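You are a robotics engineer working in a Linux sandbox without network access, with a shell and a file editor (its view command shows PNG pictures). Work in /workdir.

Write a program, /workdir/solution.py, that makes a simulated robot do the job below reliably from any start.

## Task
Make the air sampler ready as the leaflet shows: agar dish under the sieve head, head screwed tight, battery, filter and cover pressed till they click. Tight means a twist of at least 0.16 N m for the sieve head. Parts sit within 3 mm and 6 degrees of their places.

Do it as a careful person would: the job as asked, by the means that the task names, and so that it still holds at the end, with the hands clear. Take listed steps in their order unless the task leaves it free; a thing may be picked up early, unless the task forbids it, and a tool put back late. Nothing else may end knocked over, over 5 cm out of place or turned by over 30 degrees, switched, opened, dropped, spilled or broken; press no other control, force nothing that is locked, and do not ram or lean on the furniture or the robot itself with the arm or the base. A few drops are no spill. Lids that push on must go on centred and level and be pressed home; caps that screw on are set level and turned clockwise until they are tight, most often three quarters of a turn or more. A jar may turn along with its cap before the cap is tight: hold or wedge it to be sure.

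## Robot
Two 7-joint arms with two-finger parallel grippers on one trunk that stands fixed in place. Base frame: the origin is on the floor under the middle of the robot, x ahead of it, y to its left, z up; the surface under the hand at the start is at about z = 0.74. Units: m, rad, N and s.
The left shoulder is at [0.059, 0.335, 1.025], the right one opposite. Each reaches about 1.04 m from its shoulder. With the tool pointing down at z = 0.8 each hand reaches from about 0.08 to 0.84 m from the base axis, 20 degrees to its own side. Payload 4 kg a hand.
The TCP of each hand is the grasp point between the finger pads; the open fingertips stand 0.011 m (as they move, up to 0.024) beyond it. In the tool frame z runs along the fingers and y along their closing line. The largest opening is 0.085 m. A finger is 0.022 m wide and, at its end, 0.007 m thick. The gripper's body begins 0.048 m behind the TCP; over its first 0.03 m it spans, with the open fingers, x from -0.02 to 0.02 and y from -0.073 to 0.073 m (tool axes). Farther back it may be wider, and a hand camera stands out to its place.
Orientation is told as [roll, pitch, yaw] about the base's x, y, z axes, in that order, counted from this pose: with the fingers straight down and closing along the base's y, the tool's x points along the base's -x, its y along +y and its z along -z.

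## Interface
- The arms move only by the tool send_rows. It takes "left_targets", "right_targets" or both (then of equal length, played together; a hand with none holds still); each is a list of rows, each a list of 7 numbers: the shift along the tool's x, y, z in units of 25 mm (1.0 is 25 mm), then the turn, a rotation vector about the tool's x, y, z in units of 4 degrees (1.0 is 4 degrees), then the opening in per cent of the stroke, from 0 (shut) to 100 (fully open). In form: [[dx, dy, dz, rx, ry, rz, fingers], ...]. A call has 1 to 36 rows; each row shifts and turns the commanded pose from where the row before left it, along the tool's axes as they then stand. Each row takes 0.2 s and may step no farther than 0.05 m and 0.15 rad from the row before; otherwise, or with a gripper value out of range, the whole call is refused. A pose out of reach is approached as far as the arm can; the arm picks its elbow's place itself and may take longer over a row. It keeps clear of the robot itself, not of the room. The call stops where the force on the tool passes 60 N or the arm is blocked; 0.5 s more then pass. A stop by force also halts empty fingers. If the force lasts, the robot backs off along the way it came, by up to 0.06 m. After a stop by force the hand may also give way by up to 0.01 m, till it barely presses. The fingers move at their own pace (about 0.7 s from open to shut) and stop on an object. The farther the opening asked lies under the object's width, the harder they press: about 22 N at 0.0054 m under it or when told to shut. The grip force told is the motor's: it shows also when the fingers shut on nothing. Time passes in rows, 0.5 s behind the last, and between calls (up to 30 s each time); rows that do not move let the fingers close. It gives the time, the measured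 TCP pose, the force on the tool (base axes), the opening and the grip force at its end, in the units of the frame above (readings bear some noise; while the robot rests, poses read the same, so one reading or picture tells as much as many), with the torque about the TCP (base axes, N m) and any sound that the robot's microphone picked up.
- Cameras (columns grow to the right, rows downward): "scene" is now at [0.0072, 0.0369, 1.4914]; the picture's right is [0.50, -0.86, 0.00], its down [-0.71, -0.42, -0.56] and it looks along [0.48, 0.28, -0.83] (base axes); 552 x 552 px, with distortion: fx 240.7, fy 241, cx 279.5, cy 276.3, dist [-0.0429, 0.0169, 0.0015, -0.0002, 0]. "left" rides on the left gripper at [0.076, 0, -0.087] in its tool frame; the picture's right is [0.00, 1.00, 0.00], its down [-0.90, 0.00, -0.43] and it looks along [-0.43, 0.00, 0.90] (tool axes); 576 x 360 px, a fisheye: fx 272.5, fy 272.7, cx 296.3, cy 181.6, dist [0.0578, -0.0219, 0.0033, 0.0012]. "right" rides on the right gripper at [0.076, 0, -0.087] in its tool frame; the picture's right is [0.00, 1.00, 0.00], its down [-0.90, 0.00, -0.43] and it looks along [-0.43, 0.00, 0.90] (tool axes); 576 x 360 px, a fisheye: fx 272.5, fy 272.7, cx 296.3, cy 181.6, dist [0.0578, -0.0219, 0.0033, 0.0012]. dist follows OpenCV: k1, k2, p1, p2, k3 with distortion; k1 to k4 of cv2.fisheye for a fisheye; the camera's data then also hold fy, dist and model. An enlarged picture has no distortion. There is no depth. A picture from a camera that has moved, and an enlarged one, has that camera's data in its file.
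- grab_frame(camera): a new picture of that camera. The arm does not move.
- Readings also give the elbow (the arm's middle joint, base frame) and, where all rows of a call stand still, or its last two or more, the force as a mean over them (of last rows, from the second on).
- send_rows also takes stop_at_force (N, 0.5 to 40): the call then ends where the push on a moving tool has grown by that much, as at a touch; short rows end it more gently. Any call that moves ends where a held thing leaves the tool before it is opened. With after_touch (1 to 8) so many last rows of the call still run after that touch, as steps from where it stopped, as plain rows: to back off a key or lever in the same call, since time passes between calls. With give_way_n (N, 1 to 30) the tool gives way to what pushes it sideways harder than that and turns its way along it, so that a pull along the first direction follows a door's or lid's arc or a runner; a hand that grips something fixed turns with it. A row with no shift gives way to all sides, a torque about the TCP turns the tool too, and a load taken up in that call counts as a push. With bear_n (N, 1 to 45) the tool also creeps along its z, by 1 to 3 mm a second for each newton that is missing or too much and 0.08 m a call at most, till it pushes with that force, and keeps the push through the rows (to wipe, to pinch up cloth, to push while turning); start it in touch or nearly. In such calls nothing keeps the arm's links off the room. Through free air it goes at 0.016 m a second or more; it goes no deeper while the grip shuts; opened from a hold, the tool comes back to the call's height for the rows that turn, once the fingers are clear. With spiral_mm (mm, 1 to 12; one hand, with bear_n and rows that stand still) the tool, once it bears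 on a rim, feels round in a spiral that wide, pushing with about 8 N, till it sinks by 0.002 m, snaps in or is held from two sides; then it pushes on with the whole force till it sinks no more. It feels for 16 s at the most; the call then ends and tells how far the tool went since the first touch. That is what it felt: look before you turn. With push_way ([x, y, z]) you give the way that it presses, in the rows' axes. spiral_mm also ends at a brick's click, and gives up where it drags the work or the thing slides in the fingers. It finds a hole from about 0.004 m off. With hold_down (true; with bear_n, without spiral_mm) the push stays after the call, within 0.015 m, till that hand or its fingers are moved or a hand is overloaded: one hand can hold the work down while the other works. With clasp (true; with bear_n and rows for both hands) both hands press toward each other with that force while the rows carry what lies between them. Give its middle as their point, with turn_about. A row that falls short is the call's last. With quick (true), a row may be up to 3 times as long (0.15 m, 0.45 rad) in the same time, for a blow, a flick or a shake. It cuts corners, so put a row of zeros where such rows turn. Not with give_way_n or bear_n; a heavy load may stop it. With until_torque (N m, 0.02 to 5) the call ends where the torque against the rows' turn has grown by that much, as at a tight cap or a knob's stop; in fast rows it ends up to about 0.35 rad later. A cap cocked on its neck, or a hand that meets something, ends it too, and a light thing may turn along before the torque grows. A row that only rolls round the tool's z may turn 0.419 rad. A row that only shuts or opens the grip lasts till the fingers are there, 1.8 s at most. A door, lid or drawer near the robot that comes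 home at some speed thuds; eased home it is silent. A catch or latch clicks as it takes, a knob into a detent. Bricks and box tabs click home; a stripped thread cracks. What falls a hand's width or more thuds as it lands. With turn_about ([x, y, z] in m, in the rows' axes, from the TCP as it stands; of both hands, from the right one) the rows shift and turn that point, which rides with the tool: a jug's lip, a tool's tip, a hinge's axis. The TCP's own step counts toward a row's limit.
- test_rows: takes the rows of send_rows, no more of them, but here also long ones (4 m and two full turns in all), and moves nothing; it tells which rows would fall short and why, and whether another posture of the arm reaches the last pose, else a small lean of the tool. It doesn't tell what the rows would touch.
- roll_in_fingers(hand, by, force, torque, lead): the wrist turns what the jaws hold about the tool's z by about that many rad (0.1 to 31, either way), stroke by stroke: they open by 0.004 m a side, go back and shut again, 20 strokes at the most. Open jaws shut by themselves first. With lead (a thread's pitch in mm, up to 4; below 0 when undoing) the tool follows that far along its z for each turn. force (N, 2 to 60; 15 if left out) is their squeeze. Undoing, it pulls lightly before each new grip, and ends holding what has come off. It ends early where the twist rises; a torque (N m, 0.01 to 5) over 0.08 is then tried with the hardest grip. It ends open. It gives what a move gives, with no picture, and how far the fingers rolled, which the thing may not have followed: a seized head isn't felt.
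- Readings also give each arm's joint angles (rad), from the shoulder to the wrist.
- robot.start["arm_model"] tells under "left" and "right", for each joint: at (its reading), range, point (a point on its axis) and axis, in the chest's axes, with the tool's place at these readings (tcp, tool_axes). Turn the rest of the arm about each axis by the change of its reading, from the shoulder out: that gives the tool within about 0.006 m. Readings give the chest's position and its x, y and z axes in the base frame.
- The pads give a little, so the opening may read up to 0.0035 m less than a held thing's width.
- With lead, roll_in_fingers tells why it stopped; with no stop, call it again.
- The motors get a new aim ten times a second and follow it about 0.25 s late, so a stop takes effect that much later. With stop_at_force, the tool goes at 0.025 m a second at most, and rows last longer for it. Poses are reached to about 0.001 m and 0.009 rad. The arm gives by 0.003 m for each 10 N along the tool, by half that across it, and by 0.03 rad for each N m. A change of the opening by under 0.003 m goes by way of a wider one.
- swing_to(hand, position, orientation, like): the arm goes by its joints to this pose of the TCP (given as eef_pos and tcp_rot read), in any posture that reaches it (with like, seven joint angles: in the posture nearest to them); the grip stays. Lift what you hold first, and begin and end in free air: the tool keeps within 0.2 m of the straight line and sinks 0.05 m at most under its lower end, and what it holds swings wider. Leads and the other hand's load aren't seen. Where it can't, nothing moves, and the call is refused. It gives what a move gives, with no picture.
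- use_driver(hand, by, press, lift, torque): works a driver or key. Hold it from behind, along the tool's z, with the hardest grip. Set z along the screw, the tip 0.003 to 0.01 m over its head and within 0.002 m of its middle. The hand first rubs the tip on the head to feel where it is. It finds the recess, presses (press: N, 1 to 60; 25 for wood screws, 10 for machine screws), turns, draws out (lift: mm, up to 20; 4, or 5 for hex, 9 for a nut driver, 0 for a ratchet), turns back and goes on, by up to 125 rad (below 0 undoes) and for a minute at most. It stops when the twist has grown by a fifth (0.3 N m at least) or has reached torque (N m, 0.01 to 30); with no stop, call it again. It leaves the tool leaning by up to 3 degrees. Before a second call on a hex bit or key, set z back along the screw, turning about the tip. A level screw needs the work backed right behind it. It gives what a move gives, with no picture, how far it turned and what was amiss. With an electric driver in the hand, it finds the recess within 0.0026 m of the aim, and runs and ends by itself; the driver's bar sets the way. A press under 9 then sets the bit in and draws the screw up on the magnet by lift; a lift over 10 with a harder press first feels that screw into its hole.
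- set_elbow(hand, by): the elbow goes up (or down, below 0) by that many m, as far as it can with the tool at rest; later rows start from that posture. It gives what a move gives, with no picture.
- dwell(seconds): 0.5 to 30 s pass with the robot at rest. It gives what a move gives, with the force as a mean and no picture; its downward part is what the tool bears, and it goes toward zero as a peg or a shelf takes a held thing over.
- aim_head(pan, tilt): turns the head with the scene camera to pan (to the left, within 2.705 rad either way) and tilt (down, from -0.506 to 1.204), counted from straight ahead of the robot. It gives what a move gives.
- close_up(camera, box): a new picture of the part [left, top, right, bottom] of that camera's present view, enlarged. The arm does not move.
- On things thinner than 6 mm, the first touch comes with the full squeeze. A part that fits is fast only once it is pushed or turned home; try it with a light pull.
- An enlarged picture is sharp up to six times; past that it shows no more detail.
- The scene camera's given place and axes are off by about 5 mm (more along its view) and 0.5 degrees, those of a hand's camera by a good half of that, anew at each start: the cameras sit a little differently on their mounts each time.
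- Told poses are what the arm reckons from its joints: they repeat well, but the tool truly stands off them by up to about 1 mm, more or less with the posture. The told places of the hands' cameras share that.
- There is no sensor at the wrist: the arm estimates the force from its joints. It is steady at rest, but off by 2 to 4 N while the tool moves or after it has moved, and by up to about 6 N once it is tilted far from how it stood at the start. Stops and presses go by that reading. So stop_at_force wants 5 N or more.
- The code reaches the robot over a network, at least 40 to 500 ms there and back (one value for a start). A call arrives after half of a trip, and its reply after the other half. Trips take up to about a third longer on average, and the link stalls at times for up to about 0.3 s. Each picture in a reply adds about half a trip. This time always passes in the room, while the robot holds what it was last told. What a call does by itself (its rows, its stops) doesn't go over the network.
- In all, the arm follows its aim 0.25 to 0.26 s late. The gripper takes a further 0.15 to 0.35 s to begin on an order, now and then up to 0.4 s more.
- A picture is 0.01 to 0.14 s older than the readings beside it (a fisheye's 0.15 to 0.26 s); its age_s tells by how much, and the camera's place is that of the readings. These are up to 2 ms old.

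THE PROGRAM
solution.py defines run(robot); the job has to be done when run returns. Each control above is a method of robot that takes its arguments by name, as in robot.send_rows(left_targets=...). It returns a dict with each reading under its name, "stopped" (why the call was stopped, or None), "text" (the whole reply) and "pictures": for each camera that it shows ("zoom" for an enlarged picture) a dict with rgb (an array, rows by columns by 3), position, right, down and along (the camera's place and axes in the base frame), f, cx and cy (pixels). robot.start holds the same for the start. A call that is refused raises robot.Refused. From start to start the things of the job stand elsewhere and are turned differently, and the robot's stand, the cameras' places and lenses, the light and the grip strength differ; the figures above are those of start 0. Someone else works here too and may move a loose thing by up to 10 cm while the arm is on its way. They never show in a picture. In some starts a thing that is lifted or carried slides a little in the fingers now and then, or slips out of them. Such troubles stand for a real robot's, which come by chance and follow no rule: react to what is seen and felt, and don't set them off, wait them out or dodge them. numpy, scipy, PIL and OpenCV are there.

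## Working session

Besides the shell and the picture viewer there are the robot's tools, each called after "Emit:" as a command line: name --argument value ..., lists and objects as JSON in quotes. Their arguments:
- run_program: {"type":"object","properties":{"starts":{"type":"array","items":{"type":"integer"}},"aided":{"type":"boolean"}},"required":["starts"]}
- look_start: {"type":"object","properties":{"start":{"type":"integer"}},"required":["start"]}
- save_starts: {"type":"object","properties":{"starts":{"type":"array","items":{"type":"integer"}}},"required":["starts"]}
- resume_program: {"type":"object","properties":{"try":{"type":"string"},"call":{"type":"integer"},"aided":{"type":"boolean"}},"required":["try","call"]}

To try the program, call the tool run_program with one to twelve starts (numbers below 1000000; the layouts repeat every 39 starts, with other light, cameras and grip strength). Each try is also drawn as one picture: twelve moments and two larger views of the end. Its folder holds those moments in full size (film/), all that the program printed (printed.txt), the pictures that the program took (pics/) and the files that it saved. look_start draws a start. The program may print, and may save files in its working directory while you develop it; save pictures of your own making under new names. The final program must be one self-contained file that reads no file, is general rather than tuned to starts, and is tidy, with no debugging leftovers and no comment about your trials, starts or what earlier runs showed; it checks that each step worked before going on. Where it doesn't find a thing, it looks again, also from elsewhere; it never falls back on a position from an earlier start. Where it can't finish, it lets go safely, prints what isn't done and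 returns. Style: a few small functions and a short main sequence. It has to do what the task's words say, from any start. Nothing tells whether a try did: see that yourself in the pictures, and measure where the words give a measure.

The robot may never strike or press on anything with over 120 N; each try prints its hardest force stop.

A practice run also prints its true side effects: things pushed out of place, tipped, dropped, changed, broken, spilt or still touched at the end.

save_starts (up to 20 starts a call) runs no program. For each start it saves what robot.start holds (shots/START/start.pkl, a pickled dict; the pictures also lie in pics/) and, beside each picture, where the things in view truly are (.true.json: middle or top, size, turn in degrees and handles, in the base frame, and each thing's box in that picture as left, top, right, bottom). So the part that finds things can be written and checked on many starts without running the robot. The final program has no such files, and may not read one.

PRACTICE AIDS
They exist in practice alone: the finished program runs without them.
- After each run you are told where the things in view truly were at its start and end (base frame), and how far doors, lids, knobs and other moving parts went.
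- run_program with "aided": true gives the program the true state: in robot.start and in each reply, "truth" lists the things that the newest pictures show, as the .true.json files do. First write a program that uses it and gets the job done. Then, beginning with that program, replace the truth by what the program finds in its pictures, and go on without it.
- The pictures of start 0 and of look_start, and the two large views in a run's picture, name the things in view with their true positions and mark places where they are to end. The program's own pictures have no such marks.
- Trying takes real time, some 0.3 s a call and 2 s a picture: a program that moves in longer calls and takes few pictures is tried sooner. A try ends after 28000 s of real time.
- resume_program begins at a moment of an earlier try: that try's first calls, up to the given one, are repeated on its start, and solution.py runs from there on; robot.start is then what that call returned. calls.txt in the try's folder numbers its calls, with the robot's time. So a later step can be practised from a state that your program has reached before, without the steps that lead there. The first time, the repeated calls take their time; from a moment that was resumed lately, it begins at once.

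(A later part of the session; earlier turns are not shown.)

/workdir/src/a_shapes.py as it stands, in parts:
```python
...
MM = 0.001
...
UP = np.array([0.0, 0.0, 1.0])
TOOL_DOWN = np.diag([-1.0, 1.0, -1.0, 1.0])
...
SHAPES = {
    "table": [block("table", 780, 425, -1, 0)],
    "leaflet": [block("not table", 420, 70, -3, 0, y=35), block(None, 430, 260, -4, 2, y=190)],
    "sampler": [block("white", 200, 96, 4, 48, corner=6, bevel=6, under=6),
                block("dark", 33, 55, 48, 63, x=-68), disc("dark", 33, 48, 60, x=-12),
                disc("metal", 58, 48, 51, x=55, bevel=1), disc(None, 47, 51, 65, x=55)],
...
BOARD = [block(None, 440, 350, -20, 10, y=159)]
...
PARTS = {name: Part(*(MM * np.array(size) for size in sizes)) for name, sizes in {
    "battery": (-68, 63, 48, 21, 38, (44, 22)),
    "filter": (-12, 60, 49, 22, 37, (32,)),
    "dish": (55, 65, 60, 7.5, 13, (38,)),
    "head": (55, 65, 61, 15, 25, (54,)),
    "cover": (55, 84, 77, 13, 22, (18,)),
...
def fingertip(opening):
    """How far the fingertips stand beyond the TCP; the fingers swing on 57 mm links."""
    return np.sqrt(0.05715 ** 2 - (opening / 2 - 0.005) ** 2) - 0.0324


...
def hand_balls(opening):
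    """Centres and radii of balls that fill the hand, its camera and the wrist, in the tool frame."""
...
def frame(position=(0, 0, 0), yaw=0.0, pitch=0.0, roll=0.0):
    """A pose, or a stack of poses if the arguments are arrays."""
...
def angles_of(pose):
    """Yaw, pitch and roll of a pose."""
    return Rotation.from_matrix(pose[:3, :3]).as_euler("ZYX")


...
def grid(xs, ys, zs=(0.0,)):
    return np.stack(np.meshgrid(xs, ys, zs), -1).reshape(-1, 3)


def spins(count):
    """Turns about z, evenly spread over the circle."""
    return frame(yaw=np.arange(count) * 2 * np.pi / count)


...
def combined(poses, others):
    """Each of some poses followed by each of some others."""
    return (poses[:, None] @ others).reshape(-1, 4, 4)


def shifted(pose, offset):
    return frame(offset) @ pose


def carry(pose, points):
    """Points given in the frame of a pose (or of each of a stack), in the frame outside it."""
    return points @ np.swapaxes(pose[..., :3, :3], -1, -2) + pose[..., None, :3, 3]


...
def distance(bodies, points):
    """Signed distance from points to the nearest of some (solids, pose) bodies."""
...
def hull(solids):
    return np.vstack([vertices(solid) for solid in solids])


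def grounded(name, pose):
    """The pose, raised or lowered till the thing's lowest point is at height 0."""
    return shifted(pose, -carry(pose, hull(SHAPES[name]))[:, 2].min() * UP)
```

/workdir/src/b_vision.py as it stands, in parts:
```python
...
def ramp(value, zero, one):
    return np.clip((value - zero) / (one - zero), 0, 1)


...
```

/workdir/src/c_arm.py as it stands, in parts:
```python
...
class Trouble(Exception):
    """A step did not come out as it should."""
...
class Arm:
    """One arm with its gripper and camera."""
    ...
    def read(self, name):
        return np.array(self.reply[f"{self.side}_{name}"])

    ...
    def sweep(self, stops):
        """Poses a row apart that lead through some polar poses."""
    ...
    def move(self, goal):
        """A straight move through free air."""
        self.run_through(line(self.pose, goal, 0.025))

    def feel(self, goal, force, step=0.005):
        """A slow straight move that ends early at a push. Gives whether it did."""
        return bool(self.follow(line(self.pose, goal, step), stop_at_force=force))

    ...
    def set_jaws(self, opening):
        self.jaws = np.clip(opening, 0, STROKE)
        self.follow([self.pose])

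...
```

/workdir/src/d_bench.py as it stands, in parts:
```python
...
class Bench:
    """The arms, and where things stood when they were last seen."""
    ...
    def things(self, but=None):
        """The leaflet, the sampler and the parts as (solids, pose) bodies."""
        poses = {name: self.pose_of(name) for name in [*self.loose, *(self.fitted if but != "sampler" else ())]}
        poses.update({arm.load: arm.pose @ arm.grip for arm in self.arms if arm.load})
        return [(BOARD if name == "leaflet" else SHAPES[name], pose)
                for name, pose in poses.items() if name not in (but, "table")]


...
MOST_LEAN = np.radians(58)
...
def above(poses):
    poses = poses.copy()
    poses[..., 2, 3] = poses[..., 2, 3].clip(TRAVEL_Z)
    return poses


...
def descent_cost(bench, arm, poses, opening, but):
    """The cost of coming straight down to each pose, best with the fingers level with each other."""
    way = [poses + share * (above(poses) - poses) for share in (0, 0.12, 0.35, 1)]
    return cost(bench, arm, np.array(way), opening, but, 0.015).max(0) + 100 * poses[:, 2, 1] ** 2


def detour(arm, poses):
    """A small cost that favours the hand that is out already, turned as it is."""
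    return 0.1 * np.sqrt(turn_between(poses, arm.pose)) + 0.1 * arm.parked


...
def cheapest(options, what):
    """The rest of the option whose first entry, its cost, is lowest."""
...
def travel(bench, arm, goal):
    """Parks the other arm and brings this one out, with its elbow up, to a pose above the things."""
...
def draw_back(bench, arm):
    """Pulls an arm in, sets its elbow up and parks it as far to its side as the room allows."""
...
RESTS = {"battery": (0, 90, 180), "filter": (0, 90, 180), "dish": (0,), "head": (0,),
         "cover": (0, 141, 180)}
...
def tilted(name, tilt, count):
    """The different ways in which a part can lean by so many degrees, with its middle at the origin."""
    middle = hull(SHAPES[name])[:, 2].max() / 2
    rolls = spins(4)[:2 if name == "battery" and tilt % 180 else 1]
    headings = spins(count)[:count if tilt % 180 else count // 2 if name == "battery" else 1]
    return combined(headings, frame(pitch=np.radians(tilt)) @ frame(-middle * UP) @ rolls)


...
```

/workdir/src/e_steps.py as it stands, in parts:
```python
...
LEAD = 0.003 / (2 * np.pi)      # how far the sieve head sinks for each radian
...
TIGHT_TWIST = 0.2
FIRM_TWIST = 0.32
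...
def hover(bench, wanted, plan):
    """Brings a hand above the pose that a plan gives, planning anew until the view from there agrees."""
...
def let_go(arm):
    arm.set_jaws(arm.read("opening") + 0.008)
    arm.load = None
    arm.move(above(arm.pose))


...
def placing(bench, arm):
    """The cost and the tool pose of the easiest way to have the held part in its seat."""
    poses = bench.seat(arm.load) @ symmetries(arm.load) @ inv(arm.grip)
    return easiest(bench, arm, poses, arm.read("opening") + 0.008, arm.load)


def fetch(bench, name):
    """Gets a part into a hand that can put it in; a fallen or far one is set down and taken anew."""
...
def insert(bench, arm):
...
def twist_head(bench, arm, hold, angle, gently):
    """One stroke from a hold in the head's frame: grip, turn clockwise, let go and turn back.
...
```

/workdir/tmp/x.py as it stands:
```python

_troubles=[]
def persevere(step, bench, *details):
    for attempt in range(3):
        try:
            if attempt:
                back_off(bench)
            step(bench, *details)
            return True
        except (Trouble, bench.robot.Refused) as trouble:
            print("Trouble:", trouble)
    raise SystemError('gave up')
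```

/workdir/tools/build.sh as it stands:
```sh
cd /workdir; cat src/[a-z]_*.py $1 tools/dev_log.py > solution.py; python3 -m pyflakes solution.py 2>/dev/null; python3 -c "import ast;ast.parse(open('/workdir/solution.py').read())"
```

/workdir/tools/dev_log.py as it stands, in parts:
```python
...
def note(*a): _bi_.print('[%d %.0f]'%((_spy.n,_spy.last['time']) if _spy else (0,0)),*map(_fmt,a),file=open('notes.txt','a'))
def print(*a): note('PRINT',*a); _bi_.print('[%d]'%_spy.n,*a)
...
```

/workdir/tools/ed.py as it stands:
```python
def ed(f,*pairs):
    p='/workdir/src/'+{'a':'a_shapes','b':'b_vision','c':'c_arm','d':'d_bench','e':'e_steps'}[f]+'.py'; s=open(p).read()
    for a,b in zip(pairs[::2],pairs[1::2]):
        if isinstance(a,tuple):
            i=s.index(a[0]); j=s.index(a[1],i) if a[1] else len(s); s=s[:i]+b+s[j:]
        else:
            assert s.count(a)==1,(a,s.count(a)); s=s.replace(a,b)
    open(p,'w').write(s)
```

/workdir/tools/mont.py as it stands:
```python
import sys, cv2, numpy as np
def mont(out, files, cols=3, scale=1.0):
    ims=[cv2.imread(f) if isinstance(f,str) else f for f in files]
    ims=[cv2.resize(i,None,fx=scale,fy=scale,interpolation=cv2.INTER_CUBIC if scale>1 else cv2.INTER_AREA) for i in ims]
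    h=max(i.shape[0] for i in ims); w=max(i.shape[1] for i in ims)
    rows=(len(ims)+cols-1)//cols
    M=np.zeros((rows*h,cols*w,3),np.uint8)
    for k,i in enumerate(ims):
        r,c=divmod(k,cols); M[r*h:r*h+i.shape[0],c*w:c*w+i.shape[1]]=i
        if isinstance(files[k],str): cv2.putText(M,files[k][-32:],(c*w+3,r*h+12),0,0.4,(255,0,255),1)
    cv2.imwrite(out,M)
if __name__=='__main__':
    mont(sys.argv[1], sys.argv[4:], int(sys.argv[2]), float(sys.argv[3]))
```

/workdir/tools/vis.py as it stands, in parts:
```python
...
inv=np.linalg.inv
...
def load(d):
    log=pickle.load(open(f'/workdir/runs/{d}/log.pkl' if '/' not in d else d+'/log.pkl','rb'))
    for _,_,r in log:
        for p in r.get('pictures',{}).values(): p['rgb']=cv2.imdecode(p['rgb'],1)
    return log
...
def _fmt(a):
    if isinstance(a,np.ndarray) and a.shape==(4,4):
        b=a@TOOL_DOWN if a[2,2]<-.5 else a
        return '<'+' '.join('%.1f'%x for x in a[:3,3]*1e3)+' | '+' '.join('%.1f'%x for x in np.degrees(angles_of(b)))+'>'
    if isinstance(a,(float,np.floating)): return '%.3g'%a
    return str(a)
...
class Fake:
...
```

```bash
cd /workdir && cat > tmp/e1.py <<'EOF'
import sys; sys.path.insert(0,'/workdir/tools')
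from ed import ed
ed('e','FIRM_TWIST = 0.32\n','FIRM_TWIST = 0.32     # ends a stroke at the end of the thread\nHARD_TWIST = 0.55     # ends a stroke anywhere\n',
'''            resisted = arm.read("moment")[2] - unloaded > FIRM_TWIST
''','''            run_down = angles_of(way[0] @ inv(end))[0] * LEAD > free_height
            resisted = arm.read("moment")[2] - unloaded > (FIRM_TWIST if run_down else HARD_TWIST)
''',
('        last = 0 < free_turn < stroke','            break\n    else:\n        raise Trouble("the head does not'),
'''        resisted = free_turn > 0.01 and twist_head(bench, arm, hold, min(free_turn, stroke), gently=False)[0]
        if (resisted or free_turn < stroke) and all(
                twist_head(bench, arm, hold, 0.69, gently=True)[1] > TIGHT_TWIST for _ in range(2)):
''')
EOF
python3 tmp/e1.py && sh tools/build.sh tmp/x.py && python3 -c "
import pickle
L=pickle.load(open('tools/layouts.pkl','rb')); print(type(L), L[0].keys())
"; ls tools; ls shots | head -30; grep -n "Trouble\|   \.\." runs/011_start1/notes.txt runs/012_start2/notes.txt runs/012_start5/notes.txt| cut -c1-170 | head -30
```

```text
<class 'dict'> dict_keys(['sampler', 'dish', 'battery', 'filter', 'head', 'cover', 'leaflet', 'table'])
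M0.npy
ba1.py
ba2.py
ba3.py
ba4.py
ba5.py
ba6.py
base.py
build.sh
cal.pkl
dev_log.py
ed.py
layouts.pkl
mont.py
rect.py
show.py
t_cal.py
t_cal2.py
t_find.py
t_leaf.py
t_over.py
t_screw.py
t_table.py
t_wall.py
vis.py
0
1
10
11
12
13
14
15
16
17
18
19
2
3
4
5
6
7
8
9
runs/011_start1/notes.txt:36:[22 46]    .. send_rows {} stopped in row 5 (left hand): the held thing left the tool; the commanded pose is now the measured one None [0.3, 
runs/011_start1/notes.txt:37:[22 46] PRINT Trouble: stopped in row 5 (left hand): the held thing left the tool; the commanded pose is now the measured one
runs/011_start1/notes.txt:80:[39 73] PRINT Trouble: the battery is no longer where it was
runs/011_start1/notes.txt:95:[49 84] PRINT Trouble: the battery is no longer where it was
runs/011_start1/notes.txt:109:[59 96] PRINT Trouble: the battery is no longer where it was
runs/011_start1/notes.txt:123:[69 107] PRINT Trouble: the battery is no longer where it was
runs/011_start1/notes.txt:137:[79 118] PRINT Trouble: the battery is no longer where it was
runs/012_start2/notes.txt:50:[29 55]    .. send_rows {'stop_at_force': 7} stopped in row 11 (left hand): the force on the tool changed by as much as was asked; the comman
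runs/012_start2/notes.txt:52:[30 57]    .. send_rows {'stop_at_force': 22} stopped in row 10 (left hand): the force on the tool changed by as much as was asked; the comma
runs/012_start2/notes.txt:66:[37 65] PRINT Trouble: the filter is no longer where it was
runs/012_start2/notes.txt:107:[54 91] PRINT Trouble: the filter is nowhere to be seen
runs/012_start2/notes.txt:148:[71 120] PRINT Trouble: the filter is nowhere to be seen
runs/012_start5/notes.txt:51:[29 72]    .. send_rows {'stop_at_force': 7} stopped in row 12 (left hand): the force on the tool changed by as much as was asked; the comman
runs/012_start5/notes.txt:53:[30 75]    .. send_rows {'stop_at_force': 22} stopped in row 9 (left hand): the force on the tool changed by as much as was asked; the comman
runs/012_start5/notes.txt:80:[47 104]    .. send_rows {'stop_at_force': 7} stopped in row 11 (left hand): the force on the tool changed by as much as was asked; the comma
runs/012_start5/notes.txt:120:[74 152]    .. send_rows {} stopped in row 6 (left hand): the held thing left the tool; the commanded pose is now the measured one None [1.0
runs/012_start5/notes.txt:121:[74 152] PRINT Trouble: stopped in row 6 (left hand): the held thing left the tool; the commanded pose is now the measured one
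runs/012_start5/notes.txt:147:[95 198]    .. send_rows {'stop_at_force': 8} stopped in row 9 (left hand): the force on the tool changed by as much as was asked; the comma
runs/012_start5/notes.txt:148:[95 198] PRINT Trouble: the left hand met something on its way
runs/012_start5/notes.txt:157:[105 212]    .. send_rows {'stop_at_force': 8} stopped in row 9 (left hand): the force on the tool changed by as much as was asked; the comm
runs/012_start5/notes.txt:158:[105 212] PRINT Trouble: the left hand met something on its way
```

```bash
cd /workdir && cat > tools/t_mock.py <<'EOF'
import sys,time,os; sys.path.insert(0,'/workdir/tools')
os.environ['OMP_NUM_THREADS']='1'; os.environ['OPENBLAS_NUM_THREADS']='1'
import vis; from vis import *
from multiprocessing import Pool
L=pickle.load(open('/workdir/tools/layouts.pkl','rb'))
LOG=[]
def nt(*a):
    if a[0] in('plan',): LOG.append(' '.join(map(vis._fmt,a)))
vis.note=nt
def setpose(a,p):
    a.reply=dict(a.reply); a.reply[a.side+'_eef_pos']=p[:3,3]; a.reply[a.side+'_tcp_rot']=angles_of(p@TOOL_DOWN)[::-1]
    if not a.load: a.reply[a.side+'_opening']=a.jaws
def follow(a,poses,start=None,**k): setpose(a,poses[-1])
def close_on(a,w,s): a.jaws=w-s; a.reply[a.side+'_opening']=w; a.picks+=1
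Arm.follow=follow; Arm.swing=lambda a,g:setpose(a,g); Arm.close_on=close_on; Arm.look=lambda a,p:None; Arm.picks=0
def cal(a): a.mount_support=1
Arm.calibrate=cal
vis.notice=lambda *a:True; vis.confirm=lambda *a:np.eye(4); vis.measure_load=lambda *a:None; vis.locate=lambda *a,**k:True
def setup(s,name):
    b=Bench(Fake(pickle.load(open(f'/workdir/shots/{s}/start.pkl','rb')))); b.loose={k:v.copy() for k,v in L[s].items()}
    for n in PARTS:
        if n==name: break
        del b.loose[n]; b.fitted[n]=frame((PARTS[n].x,0,PARTS[n].seat if n!='head' else .052))
    for a in b.arms: draw_back(b,a)
    return b
def job(args):
    s,name,tilt,seed=args; rng=np.random.default_rng(seed*100+s); b=setup(s,name); p0=b.loose[name]
    while True:
        T=tilted(name,tilt,72); r=rng.uniform(0,.09); an=rng.uniform(0,7)
        p=shifted(grounded(name,T[rng.integers(len(T))]),p0[:3,3]+[r*np.cos(an),r*np.sin(an),0])
        loc=(inv(b.loose['table'])@p)[:3,3]
        if distance(b.things(name),carry(p,hull(SHAPES[name]))).min()>.001 and abs(loc[0])<.37 and abs(loc[1])<.19: break
    b.loose[name]=p; LOG.clear(); t=time.process_time()
    near=min((distance([bd],carry(p,hull(SHAPES[name]))).min(),n) for n,bd in [(n,(BOARD if n=='leaflet' else SHAPES[n],b.loose[n])) for n in b.loose if n not in(name,'table')])
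    try: a=vis.fetch(b,name); vis.travel(b,a,above(vis.placing(b,a)[1])); res='ok'
    except Trouble as e: res=str(e)
    return args,res,sum(a.picks for a in b.arms),vis._fmt(p),near,list(LOG),time.process_time()-t
if __name__=='__main__':
    cases=[(c.split(':')[0],int(c.split(':')[1])) for c in sys.argv[1].split(',')]; n=int(sys.argv[2])
    R=Pool(2).map(job,[(s,name,t,k) for name,t in cases for s in range(20) for k in range(n)],1)
    pickle.dump(R,open('/workdir/tmp/mock.pkl','wb'))
    for c in cases:
        Q=[r for r in R if r[0][1:3]==c]
        print(c,'ok',sum(r[1]=='ok' for r in Q),'of',len(Q),'picks',np.bincount([r[2] for r in Q if r[1]=='ok']),'t %.1f'%np.mean([r[-1] for r in Q]))
        for r in [r for r in Q if r[1]!='ok'][:8]: print('   ',r[0],r[1],r[2],r[3],'%.0f %s'%(r[4][0]*1e3,r[4][1]))
EOF
time python3 tools/t_mock.py battery:0,battery:90,filter:0,filter:90,dish:0,head:0,cover:0,cover:141 2
```

```text
('battery', 0) ok 40 of 40 picks [ 0 40] t 0.6
('battery', 90) ok 31 of 40 picks [ 0  1 18 12] t 1.4
    (10, 'battery', 90, 1) no hand has room to take the battery 0 <575.7 185.4 751.2 | -105.0 90.0 0.0> 3 sampler
    (13, 'battery', 90, 0) no hand has room to take the battery 0 <617.5 204.9 751.2 | -70.0 90.0 0.0> 3 filter
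    (13, 'battery', 90, 1) no hand has room to set the battery down 1 <606.9 199.8 762.2 | 5.0 0.0 90.0> 25 filter
    (14, 'battery', 90, 0) no hand has room to take the battery 0 <267.5 527.3 762.2 | -20.0 0.0 90.0> 8 sampler
    (14, 'battery', 90, 1) the left hand has no clear way 1 <288.7 623.2 751.2 | 25.0 90.0 0.0> 97 sampler
    (15, 'battery', 90, 1) the left hand has no clear way 2 <624.3 14.2 762.2 | 85.0 0.0 90.0> 25 head
    (16, 'battery', 90, 0) the left hand has no clear way 1 <660.0 48.0 762.2 | 120.0 0.0 90.0> 24 sampler
    (17, 'battery', 90, 0) no hand has room to set the battery down 1 <720.5 300.0 762.2 | -110.0 0.0 90.0> 129 sampler
('filter', 0) ok 40 of 40 picks [ 0 40] t 0.6
('filter', 90) ok 34 of 40 picks [ 0 17 16  1] t 0.9
    (3, 'filter', 90, 1) the right hand has no clear way 0 <295.4 605.8 755.9 | -105.0 90.0 0.0> 146 sampler
    (4, 'filter', 90, 1) the left hand has no clear way 1 <775.1 -22.2 755.9 | 95.0 90.0 0.0> 79 sampler
    (5, 'filter', 90, 0) no hand has room to take the filter 0 <487.3 399.1 755.9 | 165.0 90.0 0.0> 14 sampler
    (8, 'filter', 90, 1) no hand has room to take the filter 0 <755.2 -29.0 755.9 | 55.0 90.0 0.0> 17 sampler
    (12, 'filter', 90, 0) the left hand has no clear way 1 <489.2 544.2 755.9 | 20.0 90.0 0.0> 58 leaflet
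    (16, 'filter', 90, 0) the right hand has no clear way 1 <684.2 212.8 755.9 | -85.0 90.0 0.0> 96 sampler
('dish', 0) ok 40 of 40 picks [ 0 40] t 0.5
('head', 0) ok 40 of 40 picks [ 0 40] t 0.6
('cover', 0) ok 40 of 40 picks [ 0 40] t 0.6
('cover', 141) ok 34 of 40 picks [ 0  0 34] t 1.4
    (7, 'cover', 141, 0) no hand has room to set the cover down 1 <448.0 -317.6 766.6 | -155.0 -39.0 0.0> 131 sampler
    (9, 'cover', 141, 0) no hand has room to set the cover down 1 <430.3 70.5 766.6 | 40.0 -39.0 -0.0> 104 sampler
    (13, 'cover', 141, 0) no hand has room to set the cover down 1 <518.7 -94.3 766.6 | 25.0 -39.0 0.0> 83 leaflet
    (14, 'cover', 141, 1) the left hand has no clear way 1 <461.0 139.4 766.6 | 25.0 -39.0 0.0> 52 leaflet
    (15, 'cover', 141, 0) no hand has room to set the cover down 1 <393.7 -225.2 766.6 | 85.0 -39.0 -0.0> 48 sampler
    (19, 'cover', 141, 1) the right hand has no clear way 2 <375.4 -104.9 766.6 | -125.0 -39.0 0.0> 183 leaflet/workdir/tools/t_mock.py:37: UserWarning: Gimbal lock detected. Setting third angle to zero since it is not possible to uniquely determine all angles.
  return args,res,sum(a.picks for a in b.arms),vis._fmt(p),near,list(LOG),time.process_time()-t
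/workdir/tools/t_mock.py:37: UserWarning: Gimbal lock detected. Setting third angle to zero since it is not possible to uniquely determine all angles.
  return args,res,sum(a.picks for a in b.arms),vis._fmt(p),near,list(LOG),time.process_time()-t
/workdir/tools/t_mock.py:8: UserWarning: Gimbal lock detected. Setting third angle to zero since it is not possible to uniquely determine all angles.
  if a[0] in('plan',): LOG.append(' '.join(map(vis._fmt,a)))

real	2m32.176s
user	4m55.735s
sys	0m3.491s
```

```bash
cd /workdir && cat > tmp/e1.py <<'EOF'
import sys; sys.path.insert(0,'/workdir/tools')
from ed import ed
ed('a','''def grounded(name, pose):''','''def height_of(name):
    return max(solid.high for solid in SHAPES[name])


def grounded(name, pose):''')
ed('d',
('    routes = [arm.sweep([start, end])]','    opening = max('),
'''    routes = [arm.sweep([start, end])] + [
        arm.sweep([start, np.r_[via, start[3:] * kept], np.r_[via, end[3:] * kept], end])
        for via in grid(np.arange(0.26, 0.7, 0.08), bearings, [max(start[2], end[2])])
        for kept in ([1, 1, 1], [1, 0, 0])]
''',
'''@ tool @ frame(-fingertip(width) * UP)
''','''@ tool @ frame(-fingertip(width) * UP)
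    length = height_of(name)
    by_ends = frame(length / 2 * UP, roll=np.pi / 2) @ TOOL_DOWN @ frame((0.005 - fingertip(length)) * UP)
    yield 20, length, rolls(name) @ by_ends
''',
'"""Holds across a part\'s body that leave room to turn it from lying to standing."""',
'"""Holds for a fallen part: across its body, with room to stand it up, or at worst by its ends."""',
'''def symmetries(name):
    return spins(2 if name == "battery" else 36)
''','''def symmetries(name):
    return spins(2 if name == "battery" else 36)


def rolls(name):
    return spins(4 if name == "battery" else 36)
''',
('    middle = hull(SHAPES[name])[:, 2].max() / 2','\n\ndef resting_poses'),
'''    sides = spins(4)[:2 if name == "battery" and tilt % 180 else 1]
    headings = spins(count)[:count if tilt % 180 else count // 2 if name == "battery" else 1]
    return combined(headings, frame(pitch=np.radians(tilt)) @ frame(-height_of(name) / 2 * UP) @ sides)
''')
ed('e','    arm.grip[1, 3] = 0\n','    arm.grip[1, 3] = -arm.grip[1, 2] * height_of(name) / 2\n',
('def set_down(bench, arm):','def placing('),
'''def set_down(bench, arm):
    """Puts the held part on a free spot near both arms: upright if it can, else ready to be stood up."""
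    def plan():
        spots = carry(bench.loose["table"], grid(np.arange(-0.3, 0.31, 0.04), np.arange(-0.13, 0.1, 0.03)))
        crowding = ramp(distance(bench.things(name), spots + 0.01 * UP), 0.07, 0.04)
        ranks = (10 * crowding + 3 * np.linalg.norm(spots[:, :2] - [0.45, 0], axis=1))[crowding < 1].repeat(24)
        places = combined(frame(spots[crowding < 1]), spins(24))
        next_hold = places @ frame(0.03 * UP, pitch=np.pi / 4) @ TOOL_DOWN
        standing_up = np.min([descent_cost(bench, hand, next_hold, 0.06, name) for hand in bench.arms], 0)
        options = []
        for tilt in RELEASES[name]:
            turns = frame(pitch=np.radians(tilt)) @ rolls(name)
            rest = grounded(name, turns[(turns @ inv(arm.grip))[:, 2, 2].argmin()])
            poses = places @ rest @ inv(arm.grip)
            costs = (ranks + tilt + bool(tilt) * standing_up.clip(0, 20) + detour(arm, poses)
                     + descent_cost(bench, arm, poses, arm.read("opening") + 0.008, name))
            options.append((costs.min(), arm, poses[costs.argmin()]))
        return cheapest(options, f"set the {name} down")

    name = arm.load
    _, pose = hover(bench, None, plan)
    arm.move(shifted(pose, 0.025 * UP))
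    arm.feel(shifted(pose, -MM * UP), 6, 0.002)
    note("set down", (arm.pose - pose)[:3, 3] * 1e3, arm.read("force"))
    bench.loose[name] = arm.pose @ arm.grip
    let_go(arm)


''',
'        top = max(solid.high for solid in SHAPES[name])\n','',
'frame(top * UP, pitch=lean)','frame(height_of(name) * UP, pitch=lean)')
ed('d','''         "cover": (0, 141, 180)}
''','''         "cover": (0, 141, 180)}
RELEASES = {**RESTS, "cover": (0, 45, 60, 141)}
''')
EOF
python3 tmp/e1.py && sed -i 's/^import vis; from vis import \*/import warnings; warnings.simplefilter("ignore")\nimport vis; from vis import */' tools/t_mock.py && time python3 tools/t_mock.py battery:90,filter:90,cover:141,battery:180,filter:180 2
```

```text
('battery', 90) ok 37 of 40 picks [ 0  1 22 14] t 2.3
    (10, 'battery', 90, 1) no hand has room to take the battery 0 <575.7 185.4 751.2 | -105.0 90.0 0.0> 3 sampler
    (17, 'battery', 90, 0) no hand can hold the battery so that it goes in 4 <720.5 300.0 762.2 | -110.0 0.0 90.0> 129 sampler
    (19, 'battery', 90, 1) the right hand has no clear way 1 <619.0 -47.1 762.2 | -35.0 0.0 90.0> 59 leaflet
('filter', 90) ok 39 of 40 picks [ 0 20 19] t 1.2
    (8, 'filter', 90, 1) no hand has room to take the filter 0 <755.2 -29.0 755.9 | 55.0 90.0 0.0> 17 sampler
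('cover', 141) ok 40 of 40 picks [ 0  0 37  3] t 2.5
('battery', 180) ok 37 of 40 picks [ 0  0 13 22  2] t 2.9
    (6, 'battery', 180, 0) no hand can hold the battery so that it goes in 4 <567.2 68.6 790.7 | 170.0 -0.0 0.0> 79 dish
    (6, 'battery', 180, 1) the left hand has no clear way 2 <687.9 60.7 790.7 | 35.0 -0.0 -0.0> 49 sampler
    (7, 'battery', 180, 1) no hand can hold the battery so that it goes in 4 <645.8 55.3 790.7 | 145.0 0.0 0.0> 33 sampler
('filter', 180) ok 39 of 40 picks [ 0  0 39] t 1.9
    (8, 'filter', 180, 1) no hand has room to take the filter 0 <769.2 -8.9 789.0 | 0.0 0.0 0.0> 25 sampler
real	3m58.799s
user	7m48.220s
sys	0m5.773s
```

```bash
cd /workdir && python3 - <<'EOF'
import pickle
R=pickle.load(open('tmp/mock.pkl','rb'))
for r in R:
    if r[1]!='ok' and r[0][1]=='battery' and r[2] or r[0] in [(0,'battery',90,0),(1,'battery',90,0),(2,'battery',90,0),(0,'cover',141,0),(1,'cover',141,0)]:
        print(r[0],r[1],r[3]); last=''
        for l in r[5]:
            if l[:20]!=last[:20]: print('    ',l)
            last=l
EOF
```

```text
(0, 'battery', 90, 0) ok <485.8 657.6 751.2 | 110.0 90.0 0.0>
     plan take the battery 19.2 left <475.5 685.8 766.6 | -70.0 -45.0 0.0> 0.044
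     plan set the battery down 1.36 left <545.0 53.4 770.0 | -120.0 45.0 0.0>
     plan take the battery 0.735 left <552.7 66.8 782.2 | -120.0 -0.0 0.0> 0.044
(1, 'battery', 90, 0) ok <409.0 613.3 762.2 | 100.0 0.0 90.0>
     plan take the battery 22.8 left <432.9 617.5 778.1 | -170.0 -15.0 0.0> 0.022
     plan set the battery down 91.2 left <478.4 94.3 778.1 | 105.0 -15.0 0.0>
     plan take the battery 14.5 left <484.0 73.2 769.3 | 105.0 -45.0 0.0> 0.022
     plan set the battery down 1.29 left <498.1 110.6 786.1 | -120.0 45.0 -0.0>
     plan take the battery 0.765 left <502.1 117.6 782.2 | 150.0 0.0 -0.0> 0.044
(2, 'battery', 90, 0) ok <345.1 598.9 762.2 | -125.0 0.0 90.0>
     plan take the battery 14.4 left <307.4 625.3 770.3 | -35.0 -45.0 0.0> 0.022
     plan set the battery down 0.912 left <528.0 52.8 786.1 | -120.0 45.0 -0.0>
     plan take the battery 0.868 left <532.0 59.8 782.2 | 150.0 -0.0 0.0> 0.044
(17, 'battery', 90, 0) no hand can hold the battery so that it goes in <720.5 300.0 762.2 | -110.0 0.0 90.0>
     plan take the battery 20.2 left <692.6 310.2 775.5 | 160.0 36.0 -0.0> 0.022
     plan set the battery down 91.2 left <580.7 -117.4 775.5 | -150.0 36.0 -0.0>
     plan take the battery 19.8 left <580.7 -117.4 774.5 | -150.0 36.0 -0.0> 0.022
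     plan set the battery down 91.1 left <580.7 -117.4 775.5 | -150.0 36.0 -0.0>
     plan take the battery 19.8 left <580.7 -117.4 774.5 | -150.0 36.0 -0.0> 0.022
     plan set the battery down 91.1 left <580.7 -117.4 775.5 | -150.0 36.0 -0.0>
     plan take the battery 19.8 left <580.7 -117.4 774.5 | -150.0 36.0 -0.0> 0.022
     plan set the battery down 91.1 left <580.7 -117.4 775.5 | -150.0 36.0 -0.0>
(19, 'battery', 90, 1) the right hand has no clear way <619.0 -47.1 762.2 | -35.0 0.0 90.0>
     plan take the battery 4.04 right <592.6 -84.8 770.3 | 55.0 -45.0 0.0> 0.022
(0, 'cover', 141, 0) ok <390.0 171.5 766.6 | 110.0 -39.0 -0.0>
     plan take the cover 28.5 right <387.1 174.2 778.6 | -67.7 -41.1 8.3> 0.0615
     plan set the cover down 47.2 right <456.5 77.4 764.1 | 120.0 55.0 0.0>
     plan take the cover 1.43 right <475.1 45.3 792.1 | 120.0 -30.0 0.0> 0.018
(1, 'cover', 141, 0) ok <329.6 251.2 766.6 | 10.0 -39.0 0.0>
     plan take the cover 28.7 left <333.4 250.0 778.6 | -172.3 -41.1 -8.3> 0.0615
     plan set the cover down 49.6 left <470.9 649.7 764.1 | 105.0 55.0 0.0>
     plan take the cover 0.981 left <481.0 612.0 787.3 | 105.0 -45.0 0.0> 0.018
(6, 'battery', 180, 0) no hand can hold the battery so that it goes in <567.2 68.6 790.7 | 170.0 -0.0 0.0>
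     plan take the battery 31 right <552.0 71.3 780.7 | -10.0 -45.0 0.0> 0.044
     plan set the battery down 92.2 right <568.0 36.9 766.6 | 120.0 45.0 0.0>
     plan take the battery 20.6 right <577.2 21.0 766.6 | -60.0 36.0 0.0> 0.044
     plan set the battery down 91.8 right <598.8 46.4 767.6 | -75.0 36.0 0.0>
     plan take the battery 20.4 right <598.8 46.4 766.6 | -75.0 36.0 0.0> 0.044
     plan set the battery down 91.8 right <598.8 46.4 767.6 | -75.0 36.0 -0.0>
     plan take the battery 20.4 right <598.8 46.4 766.6 | -75.0 36.0 -0.0> 0.044
     plan set the battery down 91.8 right <598.8 46.4 767.6 | -75.0 36.0 0.0>
(6, 'battery', 180, 1) the left hand has no clear way <687.9 60.7 790.7 | 35.0 -0.0 -0.0>
     plan take the battery 31.2 left <681.2 70.2 782.3 | -55.0 -45.0 0.0> 0.022
     plan set the battery down 91.5 left <457.5 -143.9 773.8 | 45.0 45.0 0.0>
     plan take the battery 4.17 left <430.9 -170.5 769.3 | -135.0 45.0 -0.0> 0.022
(7, 'battery', 180, 1) no hand can hold the battery so that it goes in <645.8 55.3 790.7 | 145.0 0.0 0.0>
     plan take the battery 31.1 right <633.2 64.1 780.7 | 145.0 45.0 0.0> 0.044
     plan set the battery down 92.3 right <507.0 -297.5 766.6 | 75.0 -45.0 0.0>
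     plan take the battery 21.6 left <511.8 -279.8 766.6 | 75.0 36.0 0.0> 0.044
     plan set the battery down 92.1 left <723.3 -53.5 767.6 | 105.0 36.0 0.0>
     plan take the battery 20.6 left <723.3 -53.5 766.6 | 105.0 36.0 -0.0> 0.044
     plan set the battery down 92.1 left <723.3 -53.5 767.6 | 105.0 36.0 0.0>
     plan take the battery 20.6 left <723.3 -53.5 766.6 | 105.0 36.0 -0.0> 0.044
     plan set the battery down 92.1 left <723.3 -53.5 767.6 | 105.0 36.0 0.0>
```

```bash
cd /workdir && cat > tmp/e1.py <<'EOF'
import sys; sys.path.insert(0,'/workdir/tools')
from ed import ed
ed('e','''            options.append((penalty + taking + min(putting, 12), arm, pose, width))
''','''            regripping = 12 if lets_stand(tools[0], width) else 35
            options.append((penalty + taking + min(putting, regripping), arm, pose, width))
''')
ed('d','''def symmetries(name):''','''def lets_stand(tool, width):
    """Whether a part in this hold can be stood on the table."""
    centres, radii = hand_balls(width + 0.008)
    return tool[2, 2] < -np.cos(MOST_LEAN) and (carry(tool, centres)[:, 2] > radii).all()


def symmetries(name):''')
EOF
python3 tmp/e1.py; cat > tmp/drop.py <<'EOF'

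_LIMIT=520
_pick=pick_up; _dropped=set(); _rng=None
def pick_up(bench,name):
    global _rng
    arm=_pick(bench,name)
    if name not in _dropped:
        _dropped.add(name)
        _rng=_rng or np.random.default_rng(int(abs(bench.loose['table'][0,3])*1e6))
        tilt={'battery':.6,'filter':.5}.get(name,.2)*_rng.choice([-1,1])
        arm.move(shifted(arm.pose,-_rng.uniform(0,.03)*UP)@frame(pitch=tilt))
        arm.set_jaws(arm.read('opening')+.02); arm.set_jaws(0); arm.load=None
        note('DROPPED',name)
        raise Trouble('dev drop '+name)
    return arm
EOF
sh tools/build.sh tmp/drop.py
```

```text
(no output)
```

Emit:
run_program --starts '[12,13,14,15]' --aided true

```text
start 12: the program ran to its end; ended at 718 s after 267 calls; force stops 0; side effects: none; picture: runs/016_start12/film.png
truly, at the start (base frame, m): air sampler middle [0.433, 0.366, 0.772], turned -126.0 degrees; agar dish middle [0.496, 0.103, 0.747], turned 59.0 degrees; battery pack middle [0.29, 0.27, 0.765], turned 167.0 degrees; exhaust filter middle [0.491, 0.545, 0.764], turned -173.0 degrees; sieve head middle [0.414, 0.059, 0.756], turned -173.0 degrees; dust cover middle [0.325, 0.133, 0.753], turned -38.0 degrees; leaflet middle [0.614, 0.305, 0.887], turned -89.0 degrees
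truly, at the end (base frame, m): air sampler middle [0.433, 0.366, 0.772], turned -126.0 degrees; agar dish middle [0.4, 0.322, 0.807], turned 61.0 degrees; battery pack middle [0.473, 0.421, 0.814], turned -126.0 degrees; exhaust filter middle [0.44, 0.376, 0.814], turned 37.0 degrees; sieve head middle [0.392, 0.009, 0.756], turned 135.0 degrees; dust cover middle [0.325, 0.133, 0.753], turned -38.0 degrees; tin middle [0.178, 0.83, 0.748], turned -90.0 degrees; logger middle [0.108, 0.905, 0.748], turned -6.0 degrees; desiccant middle [0.248, 0.9, 0.748], turned 7.0 degrees
truly, parts that move: sample box right lid wing turns from 90 (shut) to 0 (open) degrees: 0 at the start, 0 to 0 on the way, 0 at the end
[27] Trouble: dev drop battery
[76] Trouble: the filter is no longer where it was
[94] Trouble: dev drop filter
[146] Trouble: dev drop dish
[178] Trouble: dev drop head
[199] Trouble: things do not stay where they were seen
[223] Trouble: the left hand has no clear way
[232] Trouble: the head is no longer where it was
[245] Trouble: the head is no longer where it was
[266] Trouble: things do not stay where they were seen
[267] Not fitted: head, cover

start 13: the program ran to its end; ended at 560 s after 279 calls; force stops 0; side effects: none; picture: runs/016_start13/film.png
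truly, at the start (base frame, m): air sampler middle [0.694, 0.104, 0.772], turned -144.0 degrees; agar dish middle [0.354, 0.001, 0.747], turned -2.0 degrees; battery pack middle [0.606, 0.169, 0.765], turned -118.0 degrees; exhaust filter middle [0.658, 0.21, 0.764], turned -42.0 degrees; sieve head middle [0.507, 0.021, 0.756], turned -144.0 degrees; dust cover middle [0.452, -0.068, 0.753], turned -13.0 degrees; leaflet middle [0.724, -0.073, 0.887], turned -135.0 degrees
truly, at the end (base frame, m): air sampler middle [0.694, 0.104, 0.772], turned -144.0 degrees; agar dish middle [0.649, 0.071, 0.807], turned -8.0 degrees; battery pack middle [0.749, 0.144, 0.813], turned 36.0 degrees; exhaust filter middle [0.703, 0.111, 0.814], turned -39.0 degrees; sieve head middle [0.649, 0.072, 0.808], turned -135.0 degrees; dust cover middle [0.649, 0.072, 0.831], turned -15.0 degrees
[27] Trouble: dev drop battery
[74] Trouble: dev drop filter
[84] Trouble: the filter is no longer where it was
[136] Trouble: dev drop dish
[168] Trouble: dev drop head
[255] Trouble: dev drop cover
[279] The air sampler is ready.

start 14: the program ran to its end; ended at 197 s after 100 calls; force stops 0; side effects: none; picture: runs/016_start14/film.png
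truly, at the start (base frame, m): air sampler middle [0.319, 0.406, 0.772], turned -91.0 degrees; agar dish middle [0.3, 0.1, 0.747], turned 77.0 degrees; battery pack middle [0.276, 0.579, 0.765], turned 173.0 degrees; exhaust filter middle [0.462, 0.636, 0.764], turned -136.0 degrees; sieve head middle [0.341, 0.229, 0.756], turned -57.0 degrees; dust cover middle [0.433, 0.088, 0.753], turned -111.0 degrees; leaflet middle [0.553, 0.323, 0.887], turned -90.0 degrees
truly, at the end (base frame, m): air sampler middle [0.319, 0.406, 0.772], turned -91.0 degrees; agar dish middle [0.3, 0.1, 0.747], turned 77.0 degrees; battery pack middle [0.026, 0.177, 0.057], turned -110.0 degrees; exhaust filter middle [0.462, 0.636, 0.764], turned -136.0 degrees; sieve head middle [0.341, 0.229, 0.756], turned -57.0 degrees; dust cover middle [0.433, 0.088, 0.753], turned -111.0 degrees; tin middle [0.128, 0.83, 0.748], turned -90.0 degrees; logger middle [0.058, 0.905, 0.748], turned -6.0 degrees; desiccant middle [0.198, 0.9, 0.748], turned 7.0 degrees
truly, parts that move: sample box right back ear turns from 90 (shut) to 0 (open) degrees: 0 at the start, 0 to 0 on the way, 0 at the end; sample box right lid wing turns from 90 (shut) to 0 (open) degrees: 0 at the start, 0 to 0 on the way, 0 at the end; sample box right side turns from 90 (shut) to 0 (open) degrees: 0 at the start, 0 to 0 on the way, 0 at the end
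[27] Trouble: dev drop battery
[43] Trouble: the battery is nowhere to be seen
[57] Trouble: the battery is nowhere to be seen
[71] Trouble: the battery is nowhere to be seen
[85] Trouble: the battery is nowhere to be seen
[99] Trouble: the battery is nowhere to be seen
[100] Not fitted: battery, filter, dish, head, cover

start 15: the program ran to its end; ended at 496 s after 214 calls; force stops 0; side effects: none; picture: runs/016_start15/film.png
truly, at the start (base frame, m): air sampler middle [0.513, -0.146, 0.772], turned 152.0 degrees; agar dish middle [0.497, -0.354, 0.747], turned -101.0 degrees; battery pack middle [0.653, 0.022, 0.765], turned -120.0 degrees; exhaust filter middle [0.708, 0.046, 0.764], turned 122.0 degrees; sieve head middle [0.572, -0.006, 0.756], turned -178.0 degrees; dust cover middle [0.342, -0.183, 0.753], turned -173.0 degrees; leaflet middle [0.775, -0.161, 0.887], turned -135.0 degrees
truly, at the end (base frame, m): air sampler middle [0.513, -0.146, 0.772], turned 152.0 degrees; agar dish middle [0.496, -0.352, 0.759], turned -42.0 degrees; battery pack middle [0.573, -0.178, 0.814], turned 152.0 degrees; exhaust filter middle [0.524, -0.152, 0.814], turned 104.0 degrees; sieve head middle [0.572, -0.006, 0.756], turned -178.0 degrees; dust cover middle [0.342, -0.183, 0.753], turned -173.0 degrees
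[30] Trouble: dev drop battery
[80] Trouble: the left arm fell short of its aim
[121] Trouble: dev drop dish
[141] Trouble: the dish is nowhere to be seen
[159] Trouble: the dish is nowhere to be seen
[177] Trouble: the dish is nowhere to be seen
[195] Trouble: the dish is nowhere to be seen
[213] Trouble: the dish is nowhere to be seen
[214] Not fitted: dish, head, cover
```

```bash
cd /workdir; sed -n '/^\[178/,/^\[246/p' runs/016_start12/notes.txt | grep -vE "local (leaflet|sampler|dish|cover)|travel" | cut -c1-190 | head -50; echo; sed -n '/^\[7[4-9]/,/^\[9[0-9]/p' runs/016_start15/notes.txt | grep -vE "local|search" | cut -c1-190; sed -n 78,83p runs/016_start15/calls.txt | cut -c1-300
```

```text
[178 394] DROPPED head
[178 394] PRINT Trouble: dev drop head
[181 397]   search head 0 0 None  [0.64 0.17 0.59 0.19 0.58 0.09 0.55 0.16 0.54 0.04]
[181 397]   search head 0.9031 0.5926 <361.5 251.2 772.2 | 60.6 77.1 -0.5> MISS [-22.9 256.   19.8] tilt 180 [0.93 0.47 0.92 0.2  0.92 0.17 0.91 0.   0.91 0.   0.91 0.58 0.9  0.59 0.9  0.14]
[181 397] plan take the head 47.14 left <369.1 265.0 787.9 | -118.9 -2.1 0.1> 0.0546
[183 401]   local head 0.2667 <367.7 258.4 772.2 | 59.1 77.1 -0.5> MISS [-16.4 262.9  19.8] tilt 180
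[183 401]   search head 0 0 None  [0.63 0.17 0.63 0.09 0.6  0.19 0.59 0.1  0.56 0.09 0.56 0.11 0.56 0.09]
[183 401]   search head 0.9184 0.6875 <282.7 131.4 763.7 | -0.3 79.2 179.3> MISS [-125.1  122.3    4.7] tilt 180 [0.94 0.   0.94 0.   0.92 0.69 0.91 0.   0.91 0.52 0.89 0.   0.89 0.   0.88 0
[183 401] plan take the head 46.77 right <261.9 131.3 771.8 | -179.6 25.8 0.1> 0.0546
[188 420]   local head 0.5 <292.1 132.0 763.7 | -0.4 79.2 179.3> MISS [-115.7  122.9    4.7] tilt 180
[188 420]   search head 0 0 None  [0.95 0.36 0.66 0.21 0.61 0.18 0.61 0.25 0.61 0.23 0.6  0.13 0.59 0.1  0.59 0.11]
[188 420]   search head 0.7941 0.6897 <476.9 282.3 809.0 | -59.2 77.8 176.4> MISS [ 76.  286.3  49.7] tilt 180 [0.82 0.28 0.81 0.16 0.81 0.09 0.8  0.65 0.8  0.04 0.79 0.69 0.78 0.   0.78 0.1
[188 420] plan take the head 45.96 left <465.2 299.6 816.6 | -55.3 -27.2 -0.9> 0.0546
[194 440]   local head 0.05217 <471.2 286.5 809.0 | -58.5 77.8 176.4> MISS [ 70.1 290.4  49.7] tilt 180
[194 440]   search head 0 0 None  [0.69 0.33 0.67 0.18 0.66 0.4 ]
[194 440]   search head 0.8805 0.549 <443.5 389.2 857.7 | 59.9 60.5 -178.9> MISS [ 44.2 368.2  93.8] tilt 180 [0.9  0.   0.88 0.55 0.88 0.11 0.87 0.   0.87 0.09 0.86 0.46 0.86 0.12 0.86 0.  
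[194 440] plan take the head 45.79 left <432.1 370.1 858.7 | 58.4 -44.4 0.8> 0.0546
[197 455]   local head 0.3485 <445.8 389.0 857.7 | 60.8 60.6 -178.9> MISS [ 46.7 368.   93.8] tilt 180
[197 455]   search head 0 0 None  [0.53 0.38 0.51 0.36 0.49 0.41 0.49 0.31 0.46 0.21 0.45 0.24]
[197 455]   search head 0.8419 0.5556 <418.7 445.9 828.1 | 149.8 60.5 178.5> MISS [ 39.1 430.3  64.2] tilt 180 [0.86 0.17 0.85 0.49 0.84 0.   0.84 0.56 0.84 0.   0.84 0.   0.83 0.   0.83 0.4
[197 455] plan take the head 49.85 left <434.2 437.4 831.9 | 151.4 -19.5 -0.8> 0.0546
[199 462]   local head 0.4583 <418.2 450.2 828.1 | 149.6 60.5 178.5> MISS [ 38.5 434.5  64.2] tilt 180
[199 462]   search head 0 0 None  [0.59 0.19 0.59 0.16]
[199 462]   search head 0.9811 0.5941 <327.4 313.6 764.3 | -180.0 37.6 -0.0> MISS [-74.5 304.6  21. ] tilt 180 [1.   0.   0.98 0.59 0.98 0.5  0.96 0.   0.94 0.   0.93 0.18 0.92 0.14 0.92 0.3
[199 462] plan take the head 1.444 right <308.4 313.6 797.6 | 0.0 -15.6 0.0> 0.054
[199 462] PRINT Trouble: things do not stay where they were seen
[201 467] plan take the head 1.444 right <308.4 313.6 797.6 | 0.0 -15.6 0.0> 0.054
[206 489]   local head 0.06081 <324.5 313.6 764.3 | 180.0 37.6 -0.0> MISS [-77.3 304.6  21. ] tilt 180
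[206 489]   search head 0 0 None  [0.71 0.34 0.71 0.2  0.67 0.15 0.64 0.18]
[206 489]   search head 0.9323 0.64 <534.0 56.6 784.3 | 29.8 60.6 -2.4> MISS [153.8  55.2  36.2] tilt 180 [0.93 0.64 0.91 0.   0.88 0.   0.86 0.   0.83 0.   0.82 0.59 0.81 0.   0.81 0.  ]
[206 489] plan take the head 11.17 left <547.2 65.4 804.5 | 31.8 6.6 -1.2> 0.0546
[213 517]   local head 0.1685 <533.4 54.9 784.3 | 30.2 60.6 -2.4> MISS [153.1  53.5  36.2] tilt 180
[213 517]   search head 0 0 None  [0.72 0.5  0.53 0.01 0.53 0.39 0.53 0.22 0.51 0.1  0.5  0.3  0.49 0.22]
[213 517]   search head 0.8199 0.5455 <537.1 310.7 761.9 | 0.1 41.8 6.0> MISS [155.8 300.   17.8] tilt 180 [0.88 0.   0.87 0.   0.85 0.   0.83 0.   0.82 0.55 0.82 0.13 0.82 0.38 0.81 0.41]
[213 517] plan take the head 48.38 right <540.9 308.7 783.7 | 173.2 32.9 -5.3> 0.0546
[219 541]   local head 0.1053 <543.4 308.6 761.9 | -0.3 41.8 6.0> MISS [162.1 297.8  17.8] tilt 180
[219 541]   search head 0 0 None  [0.46 0.15 0.42 0.2  0.38 0.06 0.36 0.17]
[219 541]   search head 0.9224 0.6154 <531.3 352.7 808.3 | 180.0 83.6 179.0> MISS [155.3 343.9  50.5] tilt 180 [0.93 0.59 0.92 0.62 0.91 0.26 0.88 0.59 0.85 0.55 0.84 0.1  0.84 0.   0.84 0. 
[219 541] plan take the head 55.79 left <540.9 354.7 817.7 | 6.3 -23.1 -10.7> 0.0546
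[223 568] PRINT Trouble: the left hand has no clear way
[225 571] plan take the head 55.67 left <540.9 354.7 817.7 | -173.7 23.1 10.7> 0.0546
[227 576]   search sampler 0.4845 0.6974 <432.6 365.4 740.1 | -126.0 0.0 0.0> MISS [-0.4 -0.6  0.6] tilt 0 [0.48 0.7 ]
[227 576]   local head 0.5 <536.9 354.8 808.3 | 179.9 83.6 179.0> MISS [160.9 346.   50.5] tilt 180
[227 576]   search head 0 0 None  [0.38 0.14]
[227 576]   search head 0 0 None  [0.95 0.   0.92 0.   0.91 0.25 0.91 0.   0.89 0.08 0.88 0.12 0.86 0.43 0.86 0.35]
[228 576]   search sampler 0.4864 0.6974 <432.6 365.2 740.1 | -126.0 -0.0 0.0> MISS [-0.4 -0.8  0.6] tilt 0 [0.49 0.7 ]
[228 576]   local head 0.4583 <537.0 353.6 808.3 | 179.6 83.6 179.0> MISS [161.  344.8  50.5] tilt 180
[228 576]   search head 0 0 None  [0.39 0.1 ]
[228 576]   search head 0.8566 0.4706 <560.1 389.3 839.5 | -29.8 79.8 -179.6> MISS [154.4 388.2  80.7] tilt 180 [0.95 0.   0.92 0.   0.9  0.25 0.89 0.   0.89 0.08 0.88 0.12 0.86 0.35 0.86 0.
[228 576] plan take the head 12.43 left <539.3 403.4 844.9 | 158.2 45.5 14.0> 0.0546

[74 166] plan take the filter 0.5603 left <706.2 48.2 787.7 | 149.9 15.0 0.0> 0.032
[77 172] at <705.9 47.7 787.2 | 150.2 15.1 0.0> [-0.04 -0.05 -0.56]
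[78 174] gripped 0.0313 17.9
[80 177] PRINT Trouble: the left arm fell short of its aim
[83 180] plan set the filter down 0.6572 left <626.9 94.4 787.6 | 135.2 15.1 -0.0>
[83 180] travel left 0 1.112 [ 0.61 -0.39  0.91 -0.39  0.26 -0.  ]
[85 183] plan set the filter down 0.6116 left <626.9 94.4 787.6 | 135.2 15.1 -0.0>
[87 188] set down [-0.14  1.13  0.04] [-0.3 -0.6  0.9]
[89 191] plan take the filter 0.3642 left <627.8 94.5 787.0 | 134.8 7.8 0.1> 0.032
[89 191] travel left 0 0.2 [ 0.61 -0.39  0.91 -0.4   0.14  0.  ]
78 173.5 s send_rows
79 175.1 s send_rows
80 176.9 s send_rows
81 178.1 s dwell
82 179.1 s send_rows
83 180.2 s dwell
```

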